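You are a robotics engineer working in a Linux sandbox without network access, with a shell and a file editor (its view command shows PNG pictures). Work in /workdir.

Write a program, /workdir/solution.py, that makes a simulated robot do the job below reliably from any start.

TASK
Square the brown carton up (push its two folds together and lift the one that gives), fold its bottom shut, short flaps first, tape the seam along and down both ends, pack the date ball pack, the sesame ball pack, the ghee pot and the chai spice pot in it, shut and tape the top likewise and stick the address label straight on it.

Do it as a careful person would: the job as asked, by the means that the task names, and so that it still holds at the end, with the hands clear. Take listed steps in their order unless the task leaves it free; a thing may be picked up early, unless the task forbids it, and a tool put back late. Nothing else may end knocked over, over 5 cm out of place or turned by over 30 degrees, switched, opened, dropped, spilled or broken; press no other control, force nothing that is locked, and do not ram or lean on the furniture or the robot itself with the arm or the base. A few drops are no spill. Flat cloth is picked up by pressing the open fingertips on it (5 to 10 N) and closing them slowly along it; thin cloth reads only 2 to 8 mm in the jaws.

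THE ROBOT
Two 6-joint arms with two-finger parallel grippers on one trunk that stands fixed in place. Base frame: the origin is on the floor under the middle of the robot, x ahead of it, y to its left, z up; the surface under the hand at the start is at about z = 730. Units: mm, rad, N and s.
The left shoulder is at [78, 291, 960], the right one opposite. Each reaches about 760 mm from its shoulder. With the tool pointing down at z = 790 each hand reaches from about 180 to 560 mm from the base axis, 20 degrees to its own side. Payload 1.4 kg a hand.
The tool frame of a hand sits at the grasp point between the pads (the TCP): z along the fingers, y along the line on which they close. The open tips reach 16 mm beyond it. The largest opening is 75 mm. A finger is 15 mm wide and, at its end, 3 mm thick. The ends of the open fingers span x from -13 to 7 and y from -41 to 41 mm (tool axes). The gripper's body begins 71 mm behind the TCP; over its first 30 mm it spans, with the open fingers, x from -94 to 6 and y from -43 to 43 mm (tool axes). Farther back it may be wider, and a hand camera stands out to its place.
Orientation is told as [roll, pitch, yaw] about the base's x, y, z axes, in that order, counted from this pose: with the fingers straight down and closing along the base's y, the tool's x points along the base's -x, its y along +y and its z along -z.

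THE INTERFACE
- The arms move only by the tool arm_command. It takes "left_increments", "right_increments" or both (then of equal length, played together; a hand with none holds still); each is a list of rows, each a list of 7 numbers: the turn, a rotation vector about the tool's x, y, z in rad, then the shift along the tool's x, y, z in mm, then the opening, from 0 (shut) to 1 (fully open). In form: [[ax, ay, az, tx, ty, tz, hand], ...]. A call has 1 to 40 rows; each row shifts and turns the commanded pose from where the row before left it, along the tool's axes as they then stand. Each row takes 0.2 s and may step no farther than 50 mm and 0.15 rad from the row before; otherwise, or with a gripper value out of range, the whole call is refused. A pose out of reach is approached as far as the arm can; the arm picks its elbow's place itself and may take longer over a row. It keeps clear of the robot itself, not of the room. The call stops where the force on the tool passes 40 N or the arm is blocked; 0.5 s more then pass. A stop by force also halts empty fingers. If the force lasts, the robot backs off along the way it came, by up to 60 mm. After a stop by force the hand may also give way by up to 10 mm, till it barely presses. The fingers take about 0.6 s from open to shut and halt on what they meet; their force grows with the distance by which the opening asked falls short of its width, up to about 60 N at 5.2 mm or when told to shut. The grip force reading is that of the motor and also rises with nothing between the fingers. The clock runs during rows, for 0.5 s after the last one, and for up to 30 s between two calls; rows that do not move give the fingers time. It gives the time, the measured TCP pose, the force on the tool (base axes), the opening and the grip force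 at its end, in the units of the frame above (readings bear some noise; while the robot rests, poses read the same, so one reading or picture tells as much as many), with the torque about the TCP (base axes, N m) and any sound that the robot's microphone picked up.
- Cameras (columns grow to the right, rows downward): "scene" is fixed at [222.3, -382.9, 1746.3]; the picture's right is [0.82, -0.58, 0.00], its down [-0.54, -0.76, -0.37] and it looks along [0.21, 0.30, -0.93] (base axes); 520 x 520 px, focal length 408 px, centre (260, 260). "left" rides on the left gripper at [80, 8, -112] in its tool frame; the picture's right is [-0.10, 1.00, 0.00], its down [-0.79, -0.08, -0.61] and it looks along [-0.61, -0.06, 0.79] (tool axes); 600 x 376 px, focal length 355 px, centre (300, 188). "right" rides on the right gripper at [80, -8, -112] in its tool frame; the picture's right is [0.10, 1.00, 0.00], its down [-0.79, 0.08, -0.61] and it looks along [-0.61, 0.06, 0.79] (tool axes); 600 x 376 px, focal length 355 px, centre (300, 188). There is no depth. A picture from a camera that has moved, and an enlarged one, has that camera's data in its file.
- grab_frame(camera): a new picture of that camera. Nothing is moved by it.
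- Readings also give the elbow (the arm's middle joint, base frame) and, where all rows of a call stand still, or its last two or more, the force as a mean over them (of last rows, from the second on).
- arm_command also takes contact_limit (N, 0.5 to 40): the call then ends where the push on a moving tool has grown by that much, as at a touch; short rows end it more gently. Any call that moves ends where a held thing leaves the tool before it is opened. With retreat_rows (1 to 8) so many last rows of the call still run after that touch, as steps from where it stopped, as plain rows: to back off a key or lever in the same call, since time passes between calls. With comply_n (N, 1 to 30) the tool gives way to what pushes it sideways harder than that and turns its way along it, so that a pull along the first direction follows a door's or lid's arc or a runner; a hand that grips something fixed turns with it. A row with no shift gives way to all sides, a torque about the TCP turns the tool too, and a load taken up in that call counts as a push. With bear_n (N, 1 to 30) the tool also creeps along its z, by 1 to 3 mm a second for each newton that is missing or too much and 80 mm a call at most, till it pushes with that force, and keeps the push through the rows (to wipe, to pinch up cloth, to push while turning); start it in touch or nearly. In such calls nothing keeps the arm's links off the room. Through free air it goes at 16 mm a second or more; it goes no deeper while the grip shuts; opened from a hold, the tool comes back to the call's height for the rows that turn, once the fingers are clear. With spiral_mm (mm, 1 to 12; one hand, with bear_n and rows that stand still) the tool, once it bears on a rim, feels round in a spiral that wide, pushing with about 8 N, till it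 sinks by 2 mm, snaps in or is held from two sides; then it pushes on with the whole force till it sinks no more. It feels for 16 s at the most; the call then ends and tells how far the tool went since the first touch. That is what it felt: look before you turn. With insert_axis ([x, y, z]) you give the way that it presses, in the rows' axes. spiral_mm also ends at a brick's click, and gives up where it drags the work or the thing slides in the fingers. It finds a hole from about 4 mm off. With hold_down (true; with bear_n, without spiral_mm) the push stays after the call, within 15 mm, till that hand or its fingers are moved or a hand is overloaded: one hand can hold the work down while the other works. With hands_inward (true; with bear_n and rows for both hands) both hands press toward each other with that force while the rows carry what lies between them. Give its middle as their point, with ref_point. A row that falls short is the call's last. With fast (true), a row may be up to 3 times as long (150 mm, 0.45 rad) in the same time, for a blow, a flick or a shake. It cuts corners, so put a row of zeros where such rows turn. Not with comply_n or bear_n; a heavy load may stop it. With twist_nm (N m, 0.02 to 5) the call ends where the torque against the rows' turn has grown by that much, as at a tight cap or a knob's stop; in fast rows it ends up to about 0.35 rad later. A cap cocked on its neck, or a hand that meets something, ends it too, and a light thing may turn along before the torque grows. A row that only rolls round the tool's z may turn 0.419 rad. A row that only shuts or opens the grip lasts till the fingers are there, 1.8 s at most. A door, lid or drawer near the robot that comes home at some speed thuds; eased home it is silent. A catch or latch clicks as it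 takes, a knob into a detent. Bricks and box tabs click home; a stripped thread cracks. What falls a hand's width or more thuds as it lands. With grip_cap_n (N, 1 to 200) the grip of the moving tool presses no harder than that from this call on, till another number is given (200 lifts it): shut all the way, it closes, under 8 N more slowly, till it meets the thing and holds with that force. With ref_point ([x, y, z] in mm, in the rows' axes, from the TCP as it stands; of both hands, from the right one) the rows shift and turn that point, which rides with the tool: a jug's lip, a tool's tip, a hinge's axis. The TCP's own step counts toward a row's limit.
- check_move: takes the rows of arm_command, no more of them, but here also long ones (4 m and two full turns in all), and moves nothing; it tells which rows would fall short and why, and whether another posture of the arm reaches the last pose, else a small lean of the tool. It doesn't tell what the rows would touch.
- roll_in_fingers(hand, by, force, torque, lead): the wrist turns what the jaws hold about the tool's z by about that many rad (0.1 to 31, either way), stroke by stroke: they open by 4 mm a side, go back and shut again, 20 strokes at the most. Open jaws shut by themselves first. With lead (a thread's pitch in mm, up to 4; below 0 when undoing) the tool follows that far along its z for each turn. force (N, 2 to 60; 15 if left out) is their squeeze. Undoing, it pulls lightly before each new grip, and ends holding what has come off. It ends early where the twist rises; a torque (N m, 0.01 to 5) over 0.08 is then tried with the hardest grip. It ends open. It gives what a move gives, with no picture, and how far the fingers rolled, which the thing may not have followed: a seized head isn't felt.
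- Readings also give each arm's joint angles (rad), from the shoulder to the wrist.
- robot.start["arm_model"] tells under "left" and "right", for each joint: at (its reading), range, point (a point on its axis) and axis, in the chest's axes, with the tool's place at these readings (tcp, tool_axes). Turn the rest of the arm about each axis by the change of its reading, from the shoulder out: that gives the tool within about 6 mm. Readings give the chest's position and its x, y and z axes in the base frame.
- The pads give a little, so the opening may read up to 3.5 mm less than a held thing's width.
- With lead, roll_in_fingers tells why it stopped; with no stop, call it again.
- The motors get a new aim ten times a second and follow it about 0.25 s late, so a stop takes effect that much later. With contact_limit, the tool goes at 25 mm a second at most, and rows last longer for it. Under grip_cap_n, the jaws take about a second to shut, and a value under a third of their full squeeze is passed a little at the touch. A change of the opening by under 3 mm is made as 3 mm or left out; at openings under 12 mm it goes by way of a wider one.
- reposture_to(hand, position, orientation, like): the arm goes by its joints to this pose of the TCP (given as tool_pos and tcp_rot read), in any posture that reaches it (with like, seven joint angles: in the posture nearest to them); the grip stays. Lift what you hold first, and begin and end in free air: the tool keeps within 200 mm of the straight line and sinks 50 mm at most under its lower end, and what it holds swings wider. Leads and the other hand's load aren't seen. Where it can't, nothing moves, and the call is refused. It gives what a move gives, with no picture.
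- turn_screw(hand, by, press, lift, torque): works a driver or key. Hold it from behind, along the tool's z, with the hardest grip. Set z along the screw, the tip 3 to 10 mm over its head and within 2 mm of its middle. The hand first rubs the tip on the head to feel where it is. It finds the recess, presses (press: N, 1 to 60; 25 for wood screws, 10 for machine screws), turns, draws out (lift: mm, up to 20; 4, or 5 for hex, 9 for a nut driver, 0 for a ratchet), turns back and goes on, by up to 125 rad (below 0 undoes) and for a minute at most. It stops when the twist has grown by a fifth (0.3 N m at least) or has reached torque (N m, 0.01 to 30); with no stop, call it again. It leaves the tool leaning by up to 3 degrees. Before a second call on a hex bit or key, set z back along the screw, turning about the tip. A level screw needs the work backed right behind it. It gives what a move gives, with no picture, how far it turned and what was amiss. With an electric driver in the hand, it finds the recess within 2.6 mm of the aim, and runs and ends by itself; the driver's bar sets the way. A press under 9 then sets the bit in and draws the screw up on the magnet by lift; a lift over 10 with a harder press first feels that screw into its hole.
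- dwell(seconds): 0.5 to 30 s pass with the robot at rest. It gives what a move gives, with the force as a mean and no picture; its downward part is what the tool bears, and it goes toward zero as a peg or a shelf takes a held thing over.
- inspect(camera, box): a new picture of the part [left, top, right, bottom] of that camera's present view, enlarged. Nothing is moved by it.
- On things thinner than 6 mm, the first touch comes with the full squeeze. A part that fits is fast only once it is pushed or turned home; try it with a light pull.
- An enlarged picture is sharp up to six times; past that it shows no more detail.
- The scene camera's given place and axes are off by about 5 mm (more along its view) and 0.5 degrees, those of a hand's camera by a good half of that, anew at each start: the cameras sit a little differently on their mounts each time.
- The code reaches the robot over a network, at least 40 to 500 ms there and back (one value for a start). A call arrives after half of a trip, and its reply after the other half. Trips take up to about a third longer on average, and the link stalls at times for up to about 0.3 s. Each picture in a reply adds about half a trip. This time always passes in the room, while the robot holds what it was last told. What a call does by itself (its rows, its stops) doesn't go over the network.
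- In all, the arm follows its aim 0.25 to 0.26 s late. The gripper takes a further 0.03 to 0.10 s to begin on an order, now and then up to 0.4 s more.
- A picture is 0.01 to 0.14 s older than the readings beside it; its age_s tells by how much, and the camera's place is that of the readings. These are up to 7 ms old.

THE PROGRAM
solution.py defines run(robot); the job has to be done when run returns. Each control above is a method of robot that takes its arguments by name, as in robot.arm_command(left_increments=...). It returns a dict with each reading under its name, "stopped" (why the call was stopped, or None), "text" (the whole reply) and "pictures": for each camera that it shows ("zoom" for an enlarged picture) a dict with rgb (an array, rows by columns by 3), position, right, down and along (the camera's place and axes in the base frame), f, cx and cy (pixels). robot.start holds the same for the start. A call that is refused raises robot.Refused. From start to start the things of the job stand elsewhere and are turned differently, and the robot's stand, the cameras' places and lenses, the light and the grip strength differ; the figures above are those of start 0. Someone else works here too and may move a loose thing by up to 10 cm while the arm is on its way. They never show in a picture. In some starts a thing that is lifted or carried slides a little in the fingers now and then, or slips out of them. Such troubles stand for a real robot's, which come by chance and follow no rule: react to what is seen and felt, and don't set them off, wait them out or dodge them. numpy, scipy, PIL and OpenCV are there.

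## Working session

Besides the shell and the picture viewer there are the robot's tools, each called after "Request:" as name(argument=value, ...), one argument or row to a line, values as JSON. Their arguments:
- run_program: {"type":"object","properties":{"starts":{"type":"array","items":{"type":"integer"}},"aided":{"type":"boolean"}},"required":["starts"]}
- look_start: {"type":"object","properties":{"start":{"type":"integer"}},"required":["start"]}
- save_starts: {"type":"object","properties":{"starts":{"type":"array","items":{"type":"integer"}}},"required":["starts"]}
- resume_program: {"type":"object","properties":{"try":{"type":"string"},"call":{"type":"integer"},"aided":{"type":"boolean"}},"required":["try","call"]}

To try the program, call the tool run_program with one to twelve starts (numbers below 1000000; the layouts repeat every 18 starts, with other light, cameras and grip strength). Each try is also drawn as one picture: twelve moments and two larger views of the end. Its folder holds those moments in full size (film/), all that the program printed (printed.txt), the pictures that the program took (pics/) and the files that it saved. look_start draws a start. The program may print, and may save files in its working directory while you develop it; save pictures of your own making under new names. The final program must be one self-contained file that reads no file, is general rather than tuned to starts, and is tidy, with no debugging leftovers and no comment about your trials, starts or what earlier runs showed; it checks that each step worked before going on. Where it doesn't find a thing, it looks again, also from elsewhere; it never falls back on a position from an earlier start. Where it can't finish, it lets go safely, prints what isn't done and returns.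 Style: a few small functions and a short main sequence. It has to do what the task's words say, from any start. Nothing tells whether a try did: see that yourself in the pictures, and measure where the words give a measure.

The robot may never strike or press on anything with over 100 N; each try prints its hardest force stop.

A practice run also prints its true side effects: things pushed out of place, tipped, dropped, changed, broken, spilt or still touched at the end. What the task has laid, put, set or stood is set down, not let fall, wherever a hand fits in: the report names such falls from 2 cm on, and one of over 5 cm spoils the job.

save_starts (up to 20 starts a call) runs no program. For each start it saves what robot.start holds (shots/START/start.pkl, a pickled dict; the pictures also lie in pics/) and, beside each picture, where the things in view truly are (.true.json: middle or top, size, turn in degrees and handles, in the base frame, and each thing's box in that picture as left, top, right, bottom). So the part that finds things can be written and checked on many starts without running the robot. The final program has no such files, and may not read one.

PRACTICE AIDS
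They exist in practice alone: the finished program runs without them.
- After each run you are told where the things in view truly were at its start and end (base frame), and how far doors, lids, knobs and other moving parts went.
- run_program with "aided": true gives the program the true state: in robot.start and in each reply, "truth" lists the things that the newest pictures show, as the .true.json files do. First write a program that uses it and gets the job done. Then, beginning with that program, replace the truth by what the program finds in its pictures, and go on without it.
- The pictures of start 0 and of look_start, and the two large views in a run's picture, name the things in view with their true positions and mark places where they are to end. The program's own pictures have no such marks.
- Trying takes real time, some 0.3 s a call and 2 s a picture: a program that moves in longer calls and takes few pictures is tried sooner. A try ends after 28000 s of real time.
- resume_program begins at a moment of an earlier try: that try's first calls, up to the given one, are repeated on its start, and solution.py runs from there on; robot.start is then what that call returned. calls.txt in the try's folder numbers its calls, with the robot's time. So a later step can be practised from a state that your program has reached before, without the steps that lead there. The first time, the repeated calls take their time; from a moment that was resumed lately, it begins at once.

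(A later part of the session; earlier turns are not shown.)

```bash
cd /workdir && cat src/b_see.py src/c_things.py src/d_bot.py
```

```text
# ---------------------------------------------------------------- fitting shapes to pictures

TINTS = dict(wood=(114, 83, 57), white=(107, 101, 98), cream=(108, 100, 82), purple=(91, 50, 59), orange=(122, 62, 17),
             green=(53, 96, 51), red=(128, 40, 32), slate=(62, 66, 72))


def shares(rgb):
    rgb = np.float32(rgb) + 1
    return rgb / rgb.sum(-1, keepdims=True)


def blur(image, sigma):
    return cv2.GaussianBlur(image, (0, 0), sigma)


def white_balance(picture):
    """The gains that give the table top its own colour."""
    view = View(picture, picture['position'], camera_axes(picture))
    colours = shares(view.sample(picture['rgb'], grid(range(300, 700, 8), range(-500, 500, 8), [TABLE]).T[None])[0])
    colours = colours[colours[:, 0] - colours[:, 2] > .13]
    return shares(TINTS['wood']) / np.median(colours, 0) if len(colours) > 50 else 1


class View:
    """A picture with its camera's true place. What the arms' balls and these boxes cover is left out."""

    def __init__(self, picture, position, axes, gain=1, balls=np.zeros((0, 4)), boxes=()):
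        self.picture, self.position, self.axes, self.f, self.gain = picture, position, axes, picture['f'], gain
        self.middle = np.array([picture['cx'], picture['cy']]) - .5
        self.free, self.blurred = np.ones(picture['rgb'].shape[:2], np.uint8), {}
        for corners, _ in solid_faces(boxes):
            cv2.fillConvexPoly(self.free, np.int32(self.project(corners)), 0)
        for (u, v), depth, r in zip(self.project(balls[:, :3]), (balls[:, :3] - position) @ axes[:, 2], balls[:, 3]):
            if depth > 1.4 * r:
                cv2.circle(self.free, (int(u), int(v)), int(self.f * (r + 2) / depth), 0, -1)

    def project(self, points):
        local = (points - self.position) @ self.axes
        return self.middle + self.f * local[..., :2] / np.maximum(local[..., 2:], 1)

    def scale(self, point):
        """Pixels to the mm."""
        return self.f / max((point - self.position) @ self.axes[:, 2], 80)

    def sample(self, image, points):
        pixels = np.float32(self.project(points))
        return cv2.remap(image, pixels[..., 0], pixels[..., 1], cv2.INTER_CUBIC)

    def evidence(self):
        """Maps of edges in eight directions, then of each tint."""
        rgb = np.float32(self.picture['rgb'])
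        y, x = np.mgrid[-7:8, -7:8]
        slopes = []
        for angle in np.arange(8) * 22.5:
            along, across = arc(angle, x, y), arc(angle, y, -x)
            kernel = across * np.exp(-across ** 2 / 2 - along ** 2 / 14)
            slopes.append(norm(cv2.filter2D(np.log(rgb + 8), -1, kernel / (kernel * across).sum()), axis=-1))
        busy = .012 + 2 * blur(np.max(slopes, 0), 3)
        edges = [np.clip((slopes[k] - slopes[k - 4]) / busy, 0, .7) - .08 for k in range(8)]
        colour = shares(blur(rgb, .8) * self.gain)
        tints = [np.exp(-((colour - shares(tint)) ** 2).sum(-1) / .004) - .1 for tint in TINTS.values()]
        return [layer * self.free for layer in edges + tints]

    def evidence_at(self, points, ways, layers, sigma):
        """The evidence for edges that run these ways through the points, or for a tint (layers from 8 on)."""
        if sigma not in self.blurred:
            self.blurred[sigma] = np.pad([blur(layer, sigma) for layer in self.evidence], ((0, 0), (1, 1), (1, 1)))
        maps, pixels = self.blurred[sigma], self.project(points)
        du, dv = np.moveaxis(self.project(points + ways) - pixels, -1, 0)
        layers = np.where(layers < 8, np.rint(np.arctan2(dv, du) * 8 / np.pi).astype(int) % 8, layers)
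        u, v = np.moveaxis(np.clip(np.rint(pixels) + 1, 0, np.array(maps.shape[:0:-1]) - 1).astype(int), -1, 0)
        return maps[layers, v, u]


def rectangle(centre, a, b):
    return np.array([centre + i * np.array(a) + j * np.array(b) for i, j in ((1, 1), (1, -1), (-1, -1), (-1, 1))], float)


def disc(centre, radius):
    return centre + radius * Rz(np.arange(0, 360, 20.))[:, :, 0]


def solid_faces(boxes, tint=None):
    sides = [(centre, (R * half).T) for centre, half, R in boxes]
    return [(rectangle(centre + s * side[k], side[k - 1], side[k - 2]), tint) for centre, side in sides for k in range(3) for s in (1, -1)]


def samples(faces, spacing):
    """Points on the faces' edges with their directions, and points on tinted faces; with the map to look each up in."""
    found = []
    for corners, tint in faces:
        middle = corners.mean(0)
        for a, b in zip(corners, np.roll(corners, 1, 0)):
            count = int(norm(b - a) / spacing) + 1
            for i in range(count):
                p = a + (i + .5) / count * (b - a)
                found.append([*p, *unit(b - a), 0])
                if tint:
                    found.append([*(middle + (.85, .6, .75, .35)[len(found) // 2 % 4] * (p - middle)), *EX, 8 + list(TINTS).index(tint)])
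    found = np.array(found)
    return found[:, :3], found[:, 3:6], found[:, 6].astype(int)


def visible(points, eye, boxes):
    free = np.ones(len(points), bool)
    for centre, half, R in boxes:
        start, ray = (points - centre) @ R, unit(eye - points) @ R + 1e-9
        ends = (np.array([[-1], [1]])[..., None] * np.maximum(half - 1.5, .2) - start) / ray
        free &= np.maximum(ends.min(0).max(1), 4) > ends.max(0).min(1)
    return free


def placed(boxes, pose):
    turn = Rz(pose[3])
    return [(pose[:3] + turn @ centre, half, turn @ R) for centre, half, R in boxes]


class Judge:
    """Scores poses (x, y, z, yaw) of a shape, by those of its samples that the views show at a pose nearby."""

    def __init__(self, views, faces, solids, pose, step):
        size = np.ptp(np.vstack([corners for corners, _ in faces]), axis=0).max()
        points, ways, layers = samples(faces, min(size / 5, 3 + 2.5 * step))
        at, self.parts = points @ Rz(pose[3]).T + pose[:3], []
        for view in views:
            seen = visible(at, view.position, placed(solids, pose))
            sigma = 2 ** np.rint(np.log2(max(.45 * step * view.scale(pose[:3]), .5)))
            self.parts.append((view, points[seen], ways[seen], layers[seen], sigma))

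    def evidence(self, poses):
        turns = Rz(poses[:, 3]).transpose(0, 2, 1)
        return np.hstack([view.evidence_at(points @ turns + poses[:, None, :3], ways @ turns, layers, sigma)
                          for view, points, ways, layers, sigma in self.parts])

    def scores(self, poses):
        return np.concatenate([self.evidence(some).sum(1) for some in np.array_split(poses, len(poses) // 1500 + 1)])

    def sureness(self, pose):
        """Over 1 where both the edges and the tints are found well enough."""
        found, layers = self.evidence(pose[None])[0], np.concatenate([part[3] for part in self.parts])
        shown = np.concatenate([view.sample(view.free, points[None] @ Rz(pose[3]).T + pose[:3])[0] for view, points, *_ in self.parts])
        return min(found[kind].sum() / max(shown[kind].sum(), .45 * kind.sum() / len(self.parts)) / enough
                   for kind, enough in ((layers < 8, .12), (layers >= 8, .2)) if kind.any())


def fit(views, thing, reach, turn):
    """A thing's best pose within reach (x and y) and turn of where it is thought to be, and how sure that is."""
    radius = max(norm(corners[:, :2], axis=1).max() for corners, _ in thing.faces)
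    stride = np.array([1, 1, 0, min(57 / radius, turn)])
    step = first = 4 if np.max(reach) < 30 else 8 if np.max(reach) < 200 else 12
    spans = np.ceil([*np.broadcast_to(reach, 2), 0, turn] / np.maximum(stride * step, 1e-9))
    best, moves = thing.pose[None], grid(*(np.arange(-n, n + 1) for n in spans)).T
    while step > .4:
        judge = Judge(views, thing.faces, thing.solids, best[0], step)
        for _ in range(1 if step == first else 3):
            poses = np.unique((best[:, None] + moves * stride * step).reshape(-1, 4).round(2), axis=0)
            best = poses[np.argsort(-judge.scores(poses))[:int(8 * min(step, 5) ** 2)]]
        moves, step = grid((-1, 0, 1), (-1, 0, 1), (0,), (-1, 0, 1)).T, step / 2
    return best[0], judge.sureness(best[0])


# ---------------------------------------------------------------- the things

TABLE = 730
WALLS = (112, 76.5)          # from the carton's middle to its end walls and to its long walls
HINGES = (48, 52)            # and to the creases of its short and its long flaps
FLAP = 74
SHORT, LONG = 0, 1
HALF_HEIGHT = 54             # of the shut carton


class Thing:
    """A loose thing: the boxes that it fills and the faces that it is known by, in its own frame."""

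    def __init__(self, name, z, solids, faces, turn=30, mass=0, heavy=(0, 0, 0)):
        self.name, self.solids, self.faces, self.turn = name, solids, faces, turn
        self.pose, self.mass, self.heavy = np.array([500, -130, z, 0.]), mass, np.array(heavy, float)

    @property
    def centre(self):
        return self.pose[:3]

    @property
    def axes(self):
        return Rz(self.pose[3])

    @property
    def size(self):
        return 2 * self.solids[0][1]

    def boxes(self):
        return placed(self.solids, self.pose)

    def corners(self):
        return np.vstack([corners for corners, _ in self.faces]) @ Rz(self.pose[3]).T + self.centre

    def balls(self):
        found = []
        for centre, half, _ in self.solids:
            r = min(*half, 18)
            found += [(*(centre + p), r + 2) for p in grid(*(np.linspace(r - h, h - r, int((h - r) / 15 + 1.9)) for h in half)).T]
        return np.array(found)


class Carton(Thing):
    """The squared carton. Its axes run along it, across it and toward the end that is being shut."""

    def __init__(self, pose, stance):
        self.name, self.turn, self.pose, self.stance = 'carton', 30, np.array(pose, float), stance
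        self.angles = {(end, kind, side): 0. for end in (1, -1) for kind in (SHORT, LONG) for side in (1, -1)}

    @property
    def axes(self):
        return Rz(self.pose[3]) @ self.stance

    @property
    def solids(self):
        return self.plates()

    @property
    def faces(self):
        return [plate_face(plate) for plate in self.solids]

    def at(self, *local):
        return self.centre + self.axes @ np.array(local, float)

    def flap(self, kind, side, angle, end=1, axes=None):
        """From the middle to a flap's crease, the way the flap points, and its outward normal."""
        axes = self.axes if axes is None else axes
        out, up = side * axes[:, kind], end * axes[:, 2]
        return WALLS[kind] * out + HINGES[kind] * up, arc(angle, up, -out), arc(angle, out, up)

    def plate(self, end, kind, side, angle):
        crease, along, normal = self.flap(kind, side, angle, end, self.stance)
        return box(crease + FLAP / 2 * along, (FLAP, (146, 218)[kind], 4), frame(along, normal))

    def plates(self, angles=()):
        walls = [box(side * WALLS[kind] * self.stance[:, kind], (2 * HINGES[kind], 2 * WALLS[1 - kind], 4),
                     frame(self.stance[:, 2], self.stance[:, kind])) for kind in (SHORT, LONG) for side in (1, -1)]
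        return walls + [self.plate(*flap, angle) for flap, angle in {**self.angles, **dict(angles)}.items()]

    def boxes(self, angles=()):
        return placed(self.plates(angles), self.pose)


def plate_face(plate):
    centre, half, R = plate
    return rectangle(centre, half[0] * R[:, 0], half[1] * R[:, 1]), None


def flat_carton():
    """Its x runs toward the top flaps, its y toward the fold that stays on the table."""
    faces = [(rectangle(0 * EZ, 125 * EX, 182.5 * EY), None), (rectangle(0 * EZ, 50 * EX, 186 * EY), None)]
    slots = [(rectangle((87.5 * side, 35, 0), 37 * EX, 3 * EY), None) for side in (1, -1)]
    return Thing('carton', TABLE + 10, [box((0, 0, -5), (249, 372, 10))], faces + 2 * slots, 40)


def ball_pack(name, tint):
    solids = [box((0, 0, 0), (135, 42, 38))]
    return Thing(name, TABLE + 31, solids, solid_faces(solids, tint) + [(rectangle(19 * EZ, 64.5 * EX, 18.5 * EY), None)], 90, .09)


def pot(name, tint, height, mass):
    return Thing(name, TABLE + 12 + height / 2, [box((0, 0, 0), (50, 50, height))], [(disc(height / 2 * EZ, 24), tint)], 0, mass)


def tape_gun():
    """Its x runs from the handle to the roller, its y toward the roll."""
    solids = [box((-90, -16.5, 2), (126, 21, 33)), box((35, 8, 0), (100, 100, 50)), box((112, -32, 0), (60, 40, 50))]
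    discs = [(disc((35.5, 8.5, 24), 55), None), (disc((35.5, 8.5, 24), 38), 'red'), (disc((141.5, -51, 25), 12), None)]
    return Thing('tape gun', TABLE + 29, solids, solid_faces(solids[:1], 'red') + discs, 50, .5, (20, 0, 0))


def address_label():
    """It lies on its feeder, and its end toward -x overhangs."""
    feeder, label = box((30.5, 0, -39), (109, 118, 72)), box((0, 0, -1), (114, 76, 2))
    return Thing('label', TABLE + 75, [feeder, label], solid_faces([feeder], 'slate') + [(rectangle(0 * EZ, 57 * EX, 38 * EY), 'white')], 45)


def leaflet():
    up, back = Ry(30)[:, 2], Ry(30)[:, 0]
    return Thing('leaflet', TABLE, [box(152 * up + 10 * back, (20, 420, 304), Ry(30))], [(rectangle(152 * up, 210 * EY, 152 * up), 'white')], 15)


def order_board():
    solids = [box((0, 0, 0), (170, 270, 12))]
    return Thing('board', TABLE + 6, solids, solid_faces(solids), 90)


# ---------------------------------------------------------------- motion

class Bot:
    """Both arms, the cameras, and what is known of the room."""

    def __init__(self, robot):
        self.robot, self.scene, self.scene_error = robot, robot.start['pictures']['scene'], np.zeros(6)
        self.arms = self.left, self.right = Arm('left', robot.start), Arm('right', robot.start)
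        self.room = {'table': box((500, 0, TABLE - 100), (900, 2000, 200)), 'stand': box((0, 0, 790), (320, 920, 200)),
                     'wall': box((500, 640, 1000), (1500, 200, 1000))}
        self.gains = {camera: white_balance(picture) for camera, picture in robot.start['pictures'].items()}
        self.things, self.heard = {}, []

    @property
    def carton(self):
        return self.things['carton']

    def boxes(self, *but):
        return [b for name, b in self.room.items() if name not in but] \
            + [b for name, thing in self.things.items() if name not in but for b in thing.boxes()]

    def other(self, arm):
        other = self.right if arm is self.left else self.left
        return other.room(*other.goal, other.force)

    def move(self, plans, step=25, **options):
        """Play waypoints (p, R, force, grip; what is left out stays) on one or both arms. False if stopped."""
        rows = {arm: [] for arm in plans}
        for ways in zip(*plans.values()):
            ends = [(way.get('p', arm.goal[0]), way.get('R', arm.goal[1]), way.get('force', arm.force) * np.ones(3))
                    for arm, way in zip(plans, ways)]
            count = max(row_count(arm, end, step) for arm, end in zip(plans, ends))
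            for arm, way, end in zip(plans, ways, ends):
                arm.grip = way.get('grip', arm.grip)
                rows[arm] += make_rows(arm, end, count)
        for i in range(0, len(rows[arm]), 40):
            reply = self.robot.arm_command(**{arm.hand + '_increments': rows[arm][i:i + 40] for arm in plans}, **options)
            self.heard += re.findall(r'\b(rip|snap|thud)\b', reply['text'])
            for arm in self.arms:
                arm.read(reply)
            if reply['stopped'] or 'out of reach' in reply['text']:
                for arm in plans:
                    arm.restart()
                return False
        return True

    def go(self, arm, step=25, **way):
        return self.move({arm: [way]}, step)

    def settle(self, *arms, times=2):
        """Work off what the soft joints lag behind their goal."""
        for _ in range(times):
            for arm in arms:
                arm.correct()
            self.move({arm: [{}] for arm in arms})

    def follow(self, plans, within=3.5, step=8):
        """Go through waypoints one at a time, making up for the load."""
        for ways in zip(*plans.values()):
            for _ in range(4):
                moved = self.move({arm: [way] for arm, way in zip(plans, ways)}, step)
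                lag = max([arm.correct(way.get('bear', np.zeros(3))) for arm, way in zip(plans, ways)]) if moved else np.inf
                if lag < within:
                    break
            if lag > 20:
                raise Failed('a hand is held up')

    def relax(self, *arms):
        for arm in arms:
            arm.trim = np.zeros(6)
        self.move({arm: [dict(force=0)] for arm in arms}, 12)

    def travel(self, arm, p, R, grip=None):
        """Go through free air, around everything known."""
        arm.trim, arm.force = np.zeros(6), np.zeros(3)
        arm.grip = arm.grip if grip is None else grip
        for berth in (25, 60, 100):
            if self.move({arm: route(arm, p, R, self.boxes(), self.other(arm) + [0, 0, 0, berth])}, 40):
                return
        raise Failed(f'the {arm.hand} arm is held up')

    def start(self, plans):
        """Bring each arm to the first of its waypoints."""
        for arm, (way, *_) in plans.items():
            self.travel(arm, way['p'], way['R'], way.get('grip'))
        self.settle(*plans)

    def park(self, *arms):
        """Swing outward, clear of the table and of the scene camera's view."""
        for arm in arms or self.arms:
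            arm.use(TIP)
            turn = Rz(25 if arm.side > 0 else -112)
            p = shoulder(arm.side) + turn @ [245, 0, 10]
            if norm(p - arm.goal[0]) > 10:
                self.travel(arm, p, turn @ DOWN)

    def scene_camera(self, picture):
        return picture['position'] + self.scene_error[:3], rot(self.scene_error[3:]) @ camera_axes(picture)

    def balls(self):
        return np.vstack([arm.balls(*arm.pose(), arm.opening / 75) for arm in self.arms])

    def hand_view(self, arm):
        picture = self.robot.grab_frame(camera=arm.hand)['pictures'][arm.hand]
        return View(picture, *arm.camera(*arm.tool()), self.gains[arm.hand], self.balls())

    def scene_view(self, points, around=0, covered=()):
        """The part of the scene camera's view that holds these points and so many mm around them."""
        whole = View(self.scene, *self.scene_camera(self.scene))
        pixels, size = whole.project(points), len(whole.free)
        side = np.clip(np.ptp(pixels, axis=0).max() + 2 * around * whole.scale(points.mean(0)), size / 6, size)
        corner = np.clip((pixels.min(0) + pixels.max(0) - side) / 2, 0, size - side)
        picture = self.robot.inspect(camera='scene', box=np.int32([*corner, *(corner + side)]).tolist())['pictures']['zoom']
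        return View(picture, *self.scene_camera(picture), self.gains['scene'], self.balls(), covered)


def row_count(arm, end, step):
    p, R = arm.aim(*end)
    return int(max(norm(p - arm.command[0]) / step, norm(end[0] - arm.goal[0]) / step,
                   norm(rotvec(arm.command[1].T @ R)) / .12)) + 1


def make_rows(arm, end, count):
    """Increments that take the arm evenly from its goal and force to new ones."""
    (p0, R0), f0, (p1, R1, f1) = arm.goal, arm.force, end
    aim = arm.aim(p0, R0, f0)
    shift, turn, rows = arm.command[0] - aim[0], rotvec(arm.command[1] @ aim[1].T), []
    for k in np.arange(1, count + 1) / count:
        p, R = arm.aim(p0 + k * (p1 - p0), R0 @ rot(k * rotvec(R0.T @ R1)), f0 + k * (f1 - f0))
        p, R = p + (1 - k) * shift, rot((1 - k) * turn) @ R
        last, axes = arm.command
        parts = int(max(norm(p - last) / 48, norm(rotvec(axes.T @ R)) / .145)) + 1
        part = rotvec(axes.T @ R) / parts
        rows += [[*part, *(axes @ rot(i * part)).T @ (p - last) / parts, arm.grip] for i in range(parts)]
        arm.command = p, R
    arm.goal, arm.force = (p1, R1), f1
    return np.array(rows).tolist()
```

```bash
cd /workdir && cat src/e_look.py src/f_square.py
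```

```text
# ---------------------------------------------------------------- looking

def viewpoints(bot, arm, marks, normals, count):
    """Poses as unlike each other as can be, from which the hand's camera sees some of the marks."""
    rng = np.random.default_rng(0)
    p, R = rng.uniform((220, -600, 850), (560, 350, 1060), (24000, 3)), rng.choice(TURNS, 24000)
    at, axes = arm.camera(p - R @ arm.point, R)
    rays = marks - at[:, None]
    x, y, z = np.moveaxis(rays @ axes, -1, 0)
    seen = (abs(x) < .7 * z) & (-.42 * z < y) & (y < abs(x) * .5 - .2 * z) & (z < 620) & (dot(unit(rays), normals) < -.5)
    good = (seen.sum(1) >= 5) & (arm.margin(p, R) > .15)
    good[good] = arm.slack(R[good], p[good], bot.boxes(), others=bot.other(arm) + [0, 0, 0, 25]) > 30
    if not good.any():
        raise Failed(f'the {arm.hand} camera cannot be brought to see')
    p, R, seen = p[good], R[good], seen[good]
    traits = np.column_stack([solve(arm.side, p - R @ arm.point, R) * [2, 2, 2, 1, 1, .6], seen @ marks / seen.sum(1)[:, None] / 300])
    chosen = [seen.sum(1).argmax()]
    while len(chosen) < count:
        chosen.append((cdist(traits, traits[chosen]).min(1) * np.minimum(seen.sum(1), 12) ** .3).argmax())
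    tour = [chosen.pop(0)]
    while chosen:
        tour.append(chosen.pop(cdist(traits[tour[-1:], :6], traits[chosen, :6]).argmin()))
    return zip(p[tour], R[tour])


def glance(bot, thing, arms=(), reach=110, turn=None):
    """Fit a thing to new pictures, with the arms where they are. Returns the views if it is found in them."""
    covered = [b for name in ('leaflet', 'label') if name in bot.things and thing.name != name and thing.name != 'carton'
               for b in bot.things[name].boxes()]
    views = [bot.scene_view(thing.corners(), np.max(reach) + 15, covered)] + [bot.hand_view(arm) for arm in arms]
    pose, sure = fit(views, thing, reach, thing.turn if turn is None else turn)
    if sure > 1:
        thing.pose = pose
        return views


def locate(bot, thing, arms=(), reach=110, turn=None):
    """Find a thing near where it was; else with the arms out of the way; else with a hand's camera, further off."""
    views = glance(bot, thing, arms, reach, turn)
    if not views:
        bot.park()
        views = glance(bot, thing, (), np.maximum(reach, 190), turn)
    if not views:
        arm = bot.left if thing.centre[1] > -100 else bot.right
        marks = thing.centre + np.column_stack([*grid(*[np.linspace(-100, 100, 5)] * 2), np.zeros(25)])
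        for p, R in viewpoints(bot, arm, marks, EZ, 5):
            bot.travel(arm, p, R, 1)
            views = glance(bot, thing, [arm], np.maximum(reach, 190), turn)
            if views:
                break
    if not views:
        raise Failed(f'the {thing.name} is not to be seen')
    return views


def approach(bot, thing, plan):
    """Bring the hands to the start of a plan, made anew whenever the thing turns out to have been moved."""
    for _ in range(4):
        plans, before = plan(), thing.pose
        bot.start(plans)
        locate(bot, thing, plans)
        turn = Rz((thing.pose[3] - before[3] + 90) % 180 - 90)
        if norm(thing.centre - before[:3]) < 12 and turn[0, 0] > .99 and all(norm(arm.goal[0] - ways[0]['p']) < 1 for arm, ways in plans.items()):
            for way in itertools.chain(*plans.values()):
                way['p'], way['R'] = thing.centre + turn @ (way['p'] - before[:3]), turn @ way['R']
            return plans
    raise Failed(f'the {thing.name} does not stay in its place')


def flap_angle(views, carton, kind, side):
    """The angle at which a flap of the end that is being shut is seen."""
    angles, scores = np.arange(-8, 124, 2), []
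    for angle in angles:
        judge = Judge(views, [plate_face(carton.plate(1, kind, side, angle))], carton.plates({(1, kind, side): angle}), carton.pose, 3)
        scores.append(judge.scores(carton.pose[None])[0])
    return angles[np.argmax(scores)]


# ---------------------------------------------------------------- calibration

def lens_rays(view, pixels):
    return np.concatenate([(pixels - view.middle) / view.f, np.ones_like(pixels[..., :1])], -1)


class Print:
    """A printed flat face as the scene camera saw it, to be found again by the hands' cameras."""

    def __init__(self, view, corners):
        self.view, self.centre, self.corners = view, corners.mean(0), corners
        a, b = corners[0] - corners[3], corners[0] - corners[1]
        self.normal = unit(np.cross(a, b))
        self.normal *= np.sign(self.normal @ (view.position - self.centre))
        pitch = min(max(norm(a), norm(b)) / 220, 1)
        x, y = np.meshgrid(*(np.arange(-norm(side) / 2 - 90, norm(side) / 2 + 90, pitch) for side in (a, b)))
        self.points = self.centre + x[..., None] * unit(a) + y[..., None] * unit(b)
        inside = (abs(x) < norm(a) / 2 - 6 * pitch) & (abs(y) < norm(b) / 2 - 6 * pitch)
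        self.image, free = self.flatten(view)
        mask = cv2.erode(free, np.ones((21, 21))) * inside
        self.keys = cv2.SIFT_create().detectAndCompute(self.image, mask)
        corners = cv2.goodFeaturesToTrack(self.image, 80, .02, 14, mask=mask)
        self.spots = np.zeros((0, 2), int) if corners is None else corners[:, 0].astype(int)

    def flatten(self, view):
        return view.sample(cv2.cvtColor(view.picture['rgb'], cv2.COLOR_RGB2GRAY), self.points), view.sample(view.free, self.points)

    def match(self, view):
        """Rays of the scene camera and of this view to the same spots of the print; None if it is not in view."""
        image, free = self.flatten(view)
        keys = cv2.SIFT_create().detectAndCompute(image, free)
        if min(len(keys[0]), len(self.keys[0])) < 8:
            return None
        pairs = np.float32([(self.keys[0][a.queryIdx].pt, keys[0][a.trainIdx].pt) for a, b in
                            cv2.BFMatcher().knnMatch(self.keys[1], keys[1], 2) if a.distance < .85 * b.distance])
        warp, agree = cv2.findHomography(pairs[:, 0], pairs[:, 1], cv2.RANSAC, 3) if len(pairs) >= 8 else (None, None)
        if warp is None or agree.sum() < 7:
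            return None
        pixels = cv2.warpPerspective(np.float32(view.project(self.points)), warp, image.shape[::-1], borderValue=(-9, -9),
                                     flags=cv2.INTER_LINEAR | cv2.WARP_INVERSE_MAP)
        image = cv2.remap(cv2.cvtColor(view.picture['rgb'], cv2.COLOR_RGB2GRAY), pixels, None, cv2.INTER_CUBIC)
        mine, its = (blur(np.log(np.float32(i) + 8), 1.3) - blur(np.log(np.float32(i) + 8), 5) for i in (self.image, image))
        pairs = []
        for x, y in self.spots:
            alike = cv2.matchTemplate(its[y - 19:y + 20, x - 19:x + 20], mine[y - 13:y + 14, x - 13:x + 14], cv2.TM_CCOEFF_NORMED)
            _, best, _, (i, j) = cv2.minMaxLoc(alike)
            if best > .8 and 0 < i < 12 and 0 < j < 12:
                dx, dy = ((c - a) / (4 * b - 2 * a - 2 * c + 1e-9) for a, b, c in (alike[j, i - 1:i + 2], alike[j - 1:j + 2, i]))
                at = (x + i - 6 + dx, y + j - 6 + dy)
                pairs.append((self.view.project(self.points[y, x]), [cv2.getRectSubPix(c, (1, 1), at)[0, 0] for c in cv2.split(pixels)]))
        pairs = np.float32(pairs)
        agree = cv2.findHomography(pairs[:, 0], pairs[:, 1], cv2.RANSAC, 1)[1] if len(pairs) >= 10 else None
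        if agree is None or agree.sum() < 10:
            return None
        pairs = pairs[agree[:, 0] > 0]
        pairs = pairs[np.linspace(0, len(pairs) - 1, 12).astype(int)]
        return lens_rays(self.view, pairs[:, 0]), lens_rays(view, pairs[:, 1])


ARM_SPREAD = np.r_[[.05] * 6, [12] * 3, [.017] * 2, [3] * 3, [.007] * 3]
SCENE_SPREAD = np.r_[[6] * 3, [.01] * 3]
LEAFLET_SPREAD = 15, .03, .005


def adjust(bot, prints, matches):
    """Fit the errors of both arms and of the scene camera to the matches. Returns the typical miss in pixels."""
    spread = np.r_[SCENE_SPREAD, ARM_SPREAD, ARM_SPREAD, LEAFLET_SPREAD]

    def misses(x):
        bot.scene_error, bot.left.errors, bot.right.errors, sheet = np.split(x * spread, (6, 23, 40))
        eye, axes = bot.scene_camera(bot.scene)
        centres, normals = np.array([(p.centre, p.normal) for p in prints]).transpose(1, 0, 2)
        centres[0] += sheet[0] * EX
        normals[0] = rot([0, sheet[2], sheet[1]]) @ normals[0]
        found = []
        for arm in bot.arms:
            q, k, far, near = map(np.array, zip(*matches[arm]))
            rays = far @ axes.T
            points = eye + rays * (dot(centres[k] - eye, normals[k])[:, None] / dot(rays, normals[k, None]))[..., None]
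            at, turn = arm.camera(*arm.tool(q))
            local = (points - at[:, None]) @ turn
            found.append(355 * (local / local[..., 2:] - near)[..., :2].reshape(len(q), -1))
        return np.sqrt((np.vstack(found) ** 2).mean(1, keepdims=True)), np.vstack(found)

    x = np.zeros(len(spread))
    for doubt in (60, 15, 4, 1.5, 1.5):
        weights = .5 / (1 + (misses(x)[0] / doubt) ** 2)
        x = least_squares(lambda x: np.append(weights * misses(x)[1], x), x, max_nfev=4).x
    return np.median(misses(x)[0])


def calibrate(bot):
    """Show the leaflet, the label and the packs to the hands' cameras, and work out where the hands truly are."""
    tops = [bot.things[name].corners()[-4:] for name in ('leaflet', 'label', *GOODS[:2])]
    prints = [Print(bot.scene_view(corners, 30), corners) for corners in tops]
    marks = [(p.centre + a * (p.corners[0] - p.corners[3]) + b * (p.corners[0] - p.corners[1]), p.normal) for p in prints
             for a in np.linspace(-.36, .36, 5) for b in (np.linspace(-.36, .33, 4) if p is prints[0] else [0])]
    matches = {arm: [] for arm in bot.arms}
    for arm in bot.arms:
        arm.grip = 0
        for p, R in viewpoints(bot, arm, *map(np.array, zip(*marks)), 14):
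            bot.travel(arm, p, R)
            view = bot.hand_view(arm)
            matches[arm] += [(arm.q, k, *rays) for k, rays in enumerate(p.match(view) for p in prints) if rays]
        bot.park(arm)
    if min(map(len, matches.values())) < 6 or adjust(bot, prints, matches) > 2:
        raise Failed('the cameras do not agree')
    for arm in bot.arms:
        arm.goal = arm.pose()


GOODS = 'date ball pack', 'sesame ball pack', 'ghee pot', 'chai spice pot'


def survey(bot):
    """Find everything roughly, calibrate on it, and then find it closely."""
    bot.room.update(low=box((600, 0, 780), (760, 1400, 90)), high=box((760, -330, 870), (400, 560, 280)))
    bot.park()
    for thing in (leaflet(), address_label(), ball_pack(GOODS[0], 'purple'), ball_pack(GOODS[1], 'orange')):
        locate(bot, thing, reach=(300, 500))
        bot.things[thing.name] = thing
    del bot.room['high']
    bot.room['low'] = box((600, 0, 760), (800, 1400, 60))
    calibrate(bot)
    for thing in bot.things.values():
        locate(bot, thing, reach=28, turn=5)
    packs = np.mean([bot.things[name].centre[:2] for name in GOODS[:2]], 0)
    for thing, near, reach in ((flat_carton(), (420, -230), 190), (tape_gun(), (420, -550), 190), (order_board(), packs, 110),
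                               (pot(GOODS[2], 'cream', 42, .07), packs, 230), (pot(GOODS[3], 'green', 38, .04), packs, 230)):
        thing.pose[:2] = near
        locate(bot, thing, reach=reach)
        bot.things[thing.name] = thing
    del bot.room['low']
    bot.gun_home = bot.things['tape gun'].pose


# ---------------------------------------------------------------- squaring and turning the carton

LYING = Rx(-90)              # the bottom flaps point at the robot
PINCH = 5


def finger(side, opening):
    return TIP + [0, side * (opening / 2 + 1.5), 0]


def orient_pair(plans, steady=3):
    """Orient two hands that work at the same time, each out of the other's way."""
    first, second = plans
    for way, mate in zip(plans[first], plans[second]):
        home = unit(unit((shoulder(second.side) - mate['p']) * [1, 1, 0]) + EZ)
        way['others'] = [(*(mate['p'] + d * home), d / 4 - 15) for d in (30, 70, 120, 180)]
    for arm, other in ((first, second), (second, first), (first, second)):
        orient(arm, plans[arm], steady=steady)
        for way, mate in zip(plans[other], plans[arm]):
            way['others'] = arm.room(mate['p'], mate['R'], mate['force'], mate.get('grip'))
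    return plans


def squaring_ways(bot):
    """The left hand backs one fold. The right one presses the other toward it and leads it up and over."""
    flat, (left, right) = bot.carton, bot.arms
    across, along, boxes = flat.axes[:, 0], -flat.axes[:, 1], bot.boxes('carton', 'table')
    middle = np.append(flat.centre[:2], TABLE)
    shift = max((0, -15, -30), key=lambda d: min(gaps(np.append(middle + d * across + 205 * along, 0), boxes), 40))
    fold = middle - 185 * along
    left.use(TIP + [0, -3, 0])
    right.use(TIP + [0, -20, 0])
    plans, fold = {left: [], right: []}, fold + shift * across
    for off, height, angle, press, lift in ((14, 90, 0, 0, 0), (14, 8, 0, 0, 0), (8, 0, 0, 0, 0), (0, 0, 0, 3, 0), (0, 0, 2, 18, 0),
                                            (0, 0, 10, 18, 1), (0, 0, 20, 14, 1.5), (0, 0, 35, 9, 2), (0, 0, 55, 7, 2.5), (0, 0, 75, 10, 2),
                                            (0, 0, 86, 12, 2), *((0, 0, a, 10, 1.5) for a in (95, 105, 115, 125, 130)),
                                            (0, 0, 120, 6, .8), (0, 0, 110, 5, .5), (0, 0, 100, 4, 0), (0, 0, 90, 3, 0)):
        at, spoke = fold + height * EZ, arc(max(angle, 2), along, EZ)
        force = lift * arc(angle, EZ, -along) - press * spoke
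        for arm, p, push, tilt in ((left, at - off * along + 4.5 * EZ, -(force @ along) * along - 2 * (press > 3) * EZ, -20),
                                   (right, at + (220 + off) * along + 150 * spoke + 5 * EZ, force, np.interp(angle, (35, 75), (20, 0)))):
            leans = np.arange(-5, 31, 5)
            plans[arm].append(dict(p=p, force=push, grip=(arm is right) * 40 / 75, boxes=boxes, cost=abs(leans - 5) / 30,
                                   turns=flat.axes @ Rx(tilt) @ Ry(-leans) @ DOWN))
    del plans[left][11:]
    for arm, ways in plans.items():
        orient(arm, ways, steady=30)
    return plans


def feel_table(bot, plans):
    """Touch the table beside each fold, and correct the heights of the plans by it."""
    bot.follow({arm: ways[1:2] for arm, ways in plans.items()}, 2)
    bot.move({arm: [dict(p=ways[1]['p'] - 12 * EZ, force=-5 * EZ, grip=ways[1]['grip'] * 1.4)] for arm, ways in plans.items()}, 3)
    for arm, ways in plans.items():
        tcp, R = arm.tool()
        lowest = min((tcp + R @ (x, y * (arm.opening / 2 + 3), 16))[2] for x in (-9, 3) for y in (1, -1))
        for way in ways:
            way['p'] = way['p'] + np.clip(lowest - TABLE, -12, 12) * EZ
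    bot.move({arm: ways[1:2] for arm, ways in plans.items()}, 5)


def square(bot):
    left, right = bot.arms
    plans = approach(bot, bot.carton, lambda: squaring_ways(bot))
    feel_table(bot, plans)
    bot.follow({arm: ways[1:3] for arm, ways in plans.items()}, 1, 4)
    for i in range(3, 11):
        bot.move({arm: [ways[i]] for arm, ways in plans.items()}, 5)
    fold, along = left.pose()[0], -bot.carton.axes[:, 1]
    bot.go(left, 6, p=left.goal[0] - 15 * along + 12 * EZ, force=0)
    bot.go(left, p=left.goal[0] - 45 * along + 110 * EZ)
    bot.park(left)
    for way in plans[right][11:]:
        bot.go(right, 5, **way)
    bot.go(right, 3, p=right.goal[0] + 25 * EZ + 15 * along, force=0)
    bot.go(right, p=right.goal[0] + 50 * EZ + 15 * along)
    shift = (fold - bot.carton.centre) @ along + 112 + 30
    bot.things['carton'] = Carton([*(bot.carton.centre + shift * along)[:2], TABLE + 79, bot.carton.pose[3] + 90], LYING)
    bot.park()
    locate(bot, bot.carton, reach=60, turn=15)


def best_spot(bot, half, yaws, cost):
    """The pose (x, y, yaw) that leaves room around a carton of this half size and suits the left hand."""
    x, y, yaw = grid(range(360, 500, 10), range(-330, -95, 10), yaws)
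    centres = np.column_stack([x, y, TABLE + 0 * x])
    rim = samples([(rectangle(0 * EZ, half[0] * EX, half[1] * EY), None)], 40)[0] @ Rz(yaw).transpose(0, 2, 1) + centres[:, None]
    tight = sum(np.maximum(-gaps(np.dstack([rim + h * EZ, r + 0 * rim[..., 0]]), bot.boxes('carton', 'table')).min(1), 0)
                for h, r in ((6, 15), (70, 35)))
    best = np.argmin(norm(centres - shoulder(1), axis=1) + 1.5 * np.maximum(405 - x, 0) + 8 * tight + cost(centres, yaw))
    return x[best], y[best], yaw[best]


def pinch_ways(bot, stops, room):
    """A fingertip's corner on each end wall, so that the carton can swing between them. Stops: (middle, yaw, force)."""
    stops = [(*stops[0][:2], 0, 28), (*stops[0][:2], 0, 6), *((*stop, 0) for stop in stops), (*stops[-1][:2], 0, 26)]
    plans = {}
    for arm in bot.arms:
        arm.use(TIP)
        plans[arm] = []
        for middle, yaw, force, off in stops:
            out = arm.side * Rz(yaw)[:, 0]
            flush = np.maximum(.2 - abs(out @ TURNS)[:, :2].min(1), 0)
            plans[arm].append(dict(p=middle + (114 + off) * out, force=-force * out, bear=out * (force > 0), grip=0, out=out, cost=10 * flush + 3 * np.maximum(abs(TURNS[:, :, 2] @ out) - .6, 0),
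                                   boxes=bot.boxes('carton') + [box(middle, (220, *room), Rz(yaw))]))
    for way in itertools.chain(*orient_pair(plans, steady=20).values()):
        way['p'] = way['p'] + way['R'] @ (np.sign(way['out'] @ way['R']) * [6, 3, 0])
    return plans


def lead(bot, stops, room):
    """Pinch the carton and lead it through the stops that a function of its pose gives."""
    plans = approach(bot, bot.carton, lambda: pinch_ways(bot, stops(bot.carton), room))
    bot.follow({arm: ways[1:2] for arm, ways in plans.items()}, 1.5)
    gain, spans = 1, []
    for pair in list(zip(*plans.values()))[2:-1]:
        held = bot.move({arm: [dict(way, force=gain * way['force'])] for arm, way in zip(plans, pair)}, 6)
        spans.append(norm(bot.left.pose()[0] - bot.right.pose()[0]))
        if not held or spans[-1] < spans[0] - 10:
            break
        torque, lever = np.vstack([arm.effort(-way['out']) for arm, way in zip(plans, pair)]).T
        gain = np.clip(gain + .6 * (1 - torque @ lever / (lever @ lever) / norm(pair[0]['force'])), .6, 1.5)
    for off in (1, 26):
        bot.move({arm: [dict(p=way['p'] + off * way['out'], force=0)] for arm, way in zip(plans, pair)}, 6)


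def between(a, b, count):
    return [(pose[:3], pose[3], PINCH) for pose in np.linspace(a, b, count)]


def drag(bot, x, y, yaw, room=(160, 260)):
    """Slide the carton over the table."""
    carton = bot.carton
    goal = np.array([x, y, carton.pose[2], yaw])
    lead(bot, lambda _: between(carton.pose, goal, 3 + int(abs(yaw - carton.pose[3]) / 12)), room)
    carton.pose = goal
    bot.park()
    locate(bot, carton, reach=50, turn=15)


def lay_ready(bot):
    """Bring the lying carton to where both hands can work on it."""
    drag(bot, *best_spot(bot, (114, 126), range(85, 126, 8), lambda centres, yaw: abs(yaw - 110)), room=(255, 160))


def stand_up(bot):
    """Lift the lying carton near its bottom end, so that it hangs bottom up, and stand it where it is to be taped."""
    x, y, yaw = bot.station

    def stops(carton):
        start = np.append(carton.at(0, 0, 22), carton.pose[3])
        high, over = start + [*(-15 * carton.axes[:2, 2]), 106, 0], np.array([x, y, TABLE + 178, yaw])
        return between(start, high, 5) + between(high, over, 4)[1:] + [(np.array([x, y, TABLE + z]), yaw, 4) for z in (160, 148)]
    lead(bot, stops, (290, 290))
    bot.carton.pose, bot.carton.stance = np.array([x, y, TABLE + 126, yaw]), np.eye(3)
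    bot.park()
    locate(bot, bot.carton, reach=50, turn=20)


def turn_over(bot):
    """Lift the carton below and beside its middle: its shut end swings down."""
    x, y, yaw = bot.station

    def stops(carton):
        start, side = np.append(carton.at(0, -16, -36), carton.pose[3]), Rz(yaw)[:, 1]
        edge = np.array([x, y, TABLE]) - 78 * side
        landing = [edge + 130 * arc(a, EZ, side) + h * EZ for a, h in ((8, 22), (12, -1), (24, -2), (36, -2), (46, -2))]
        high = start + [0, 0, 78, 0]
        return between(start, high, 5) + between(high, np.r_[landing[0][:2], high[2], yaw], 3)[1:] + [(p, yaw, PINCH) for p in landing]
    lead(bot, stops, (290, 290))
    bot.things['carton'] = carton = Carton([x, y, TABLE + 52, yaw], np.eye(3))
    carton.angles.update({flap: 90. for flap in carton.angles if flap[0] < 0})
    bot.park()
    locate(bot, carton, reach=60, turn=20)


def straighten(bot):
    """Bring the standing carton back to its station if it has strayed."""
    for _ in range(2):
        miss = np.subtract(bot.station, bot.carton.pose[[0, 1, 3]])
        if norm(miss[:2]) > 18 or abs(miss[2]) > 4:
            drag(bot, *(bot.station + np.clip(miss, -3, 3)))
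```

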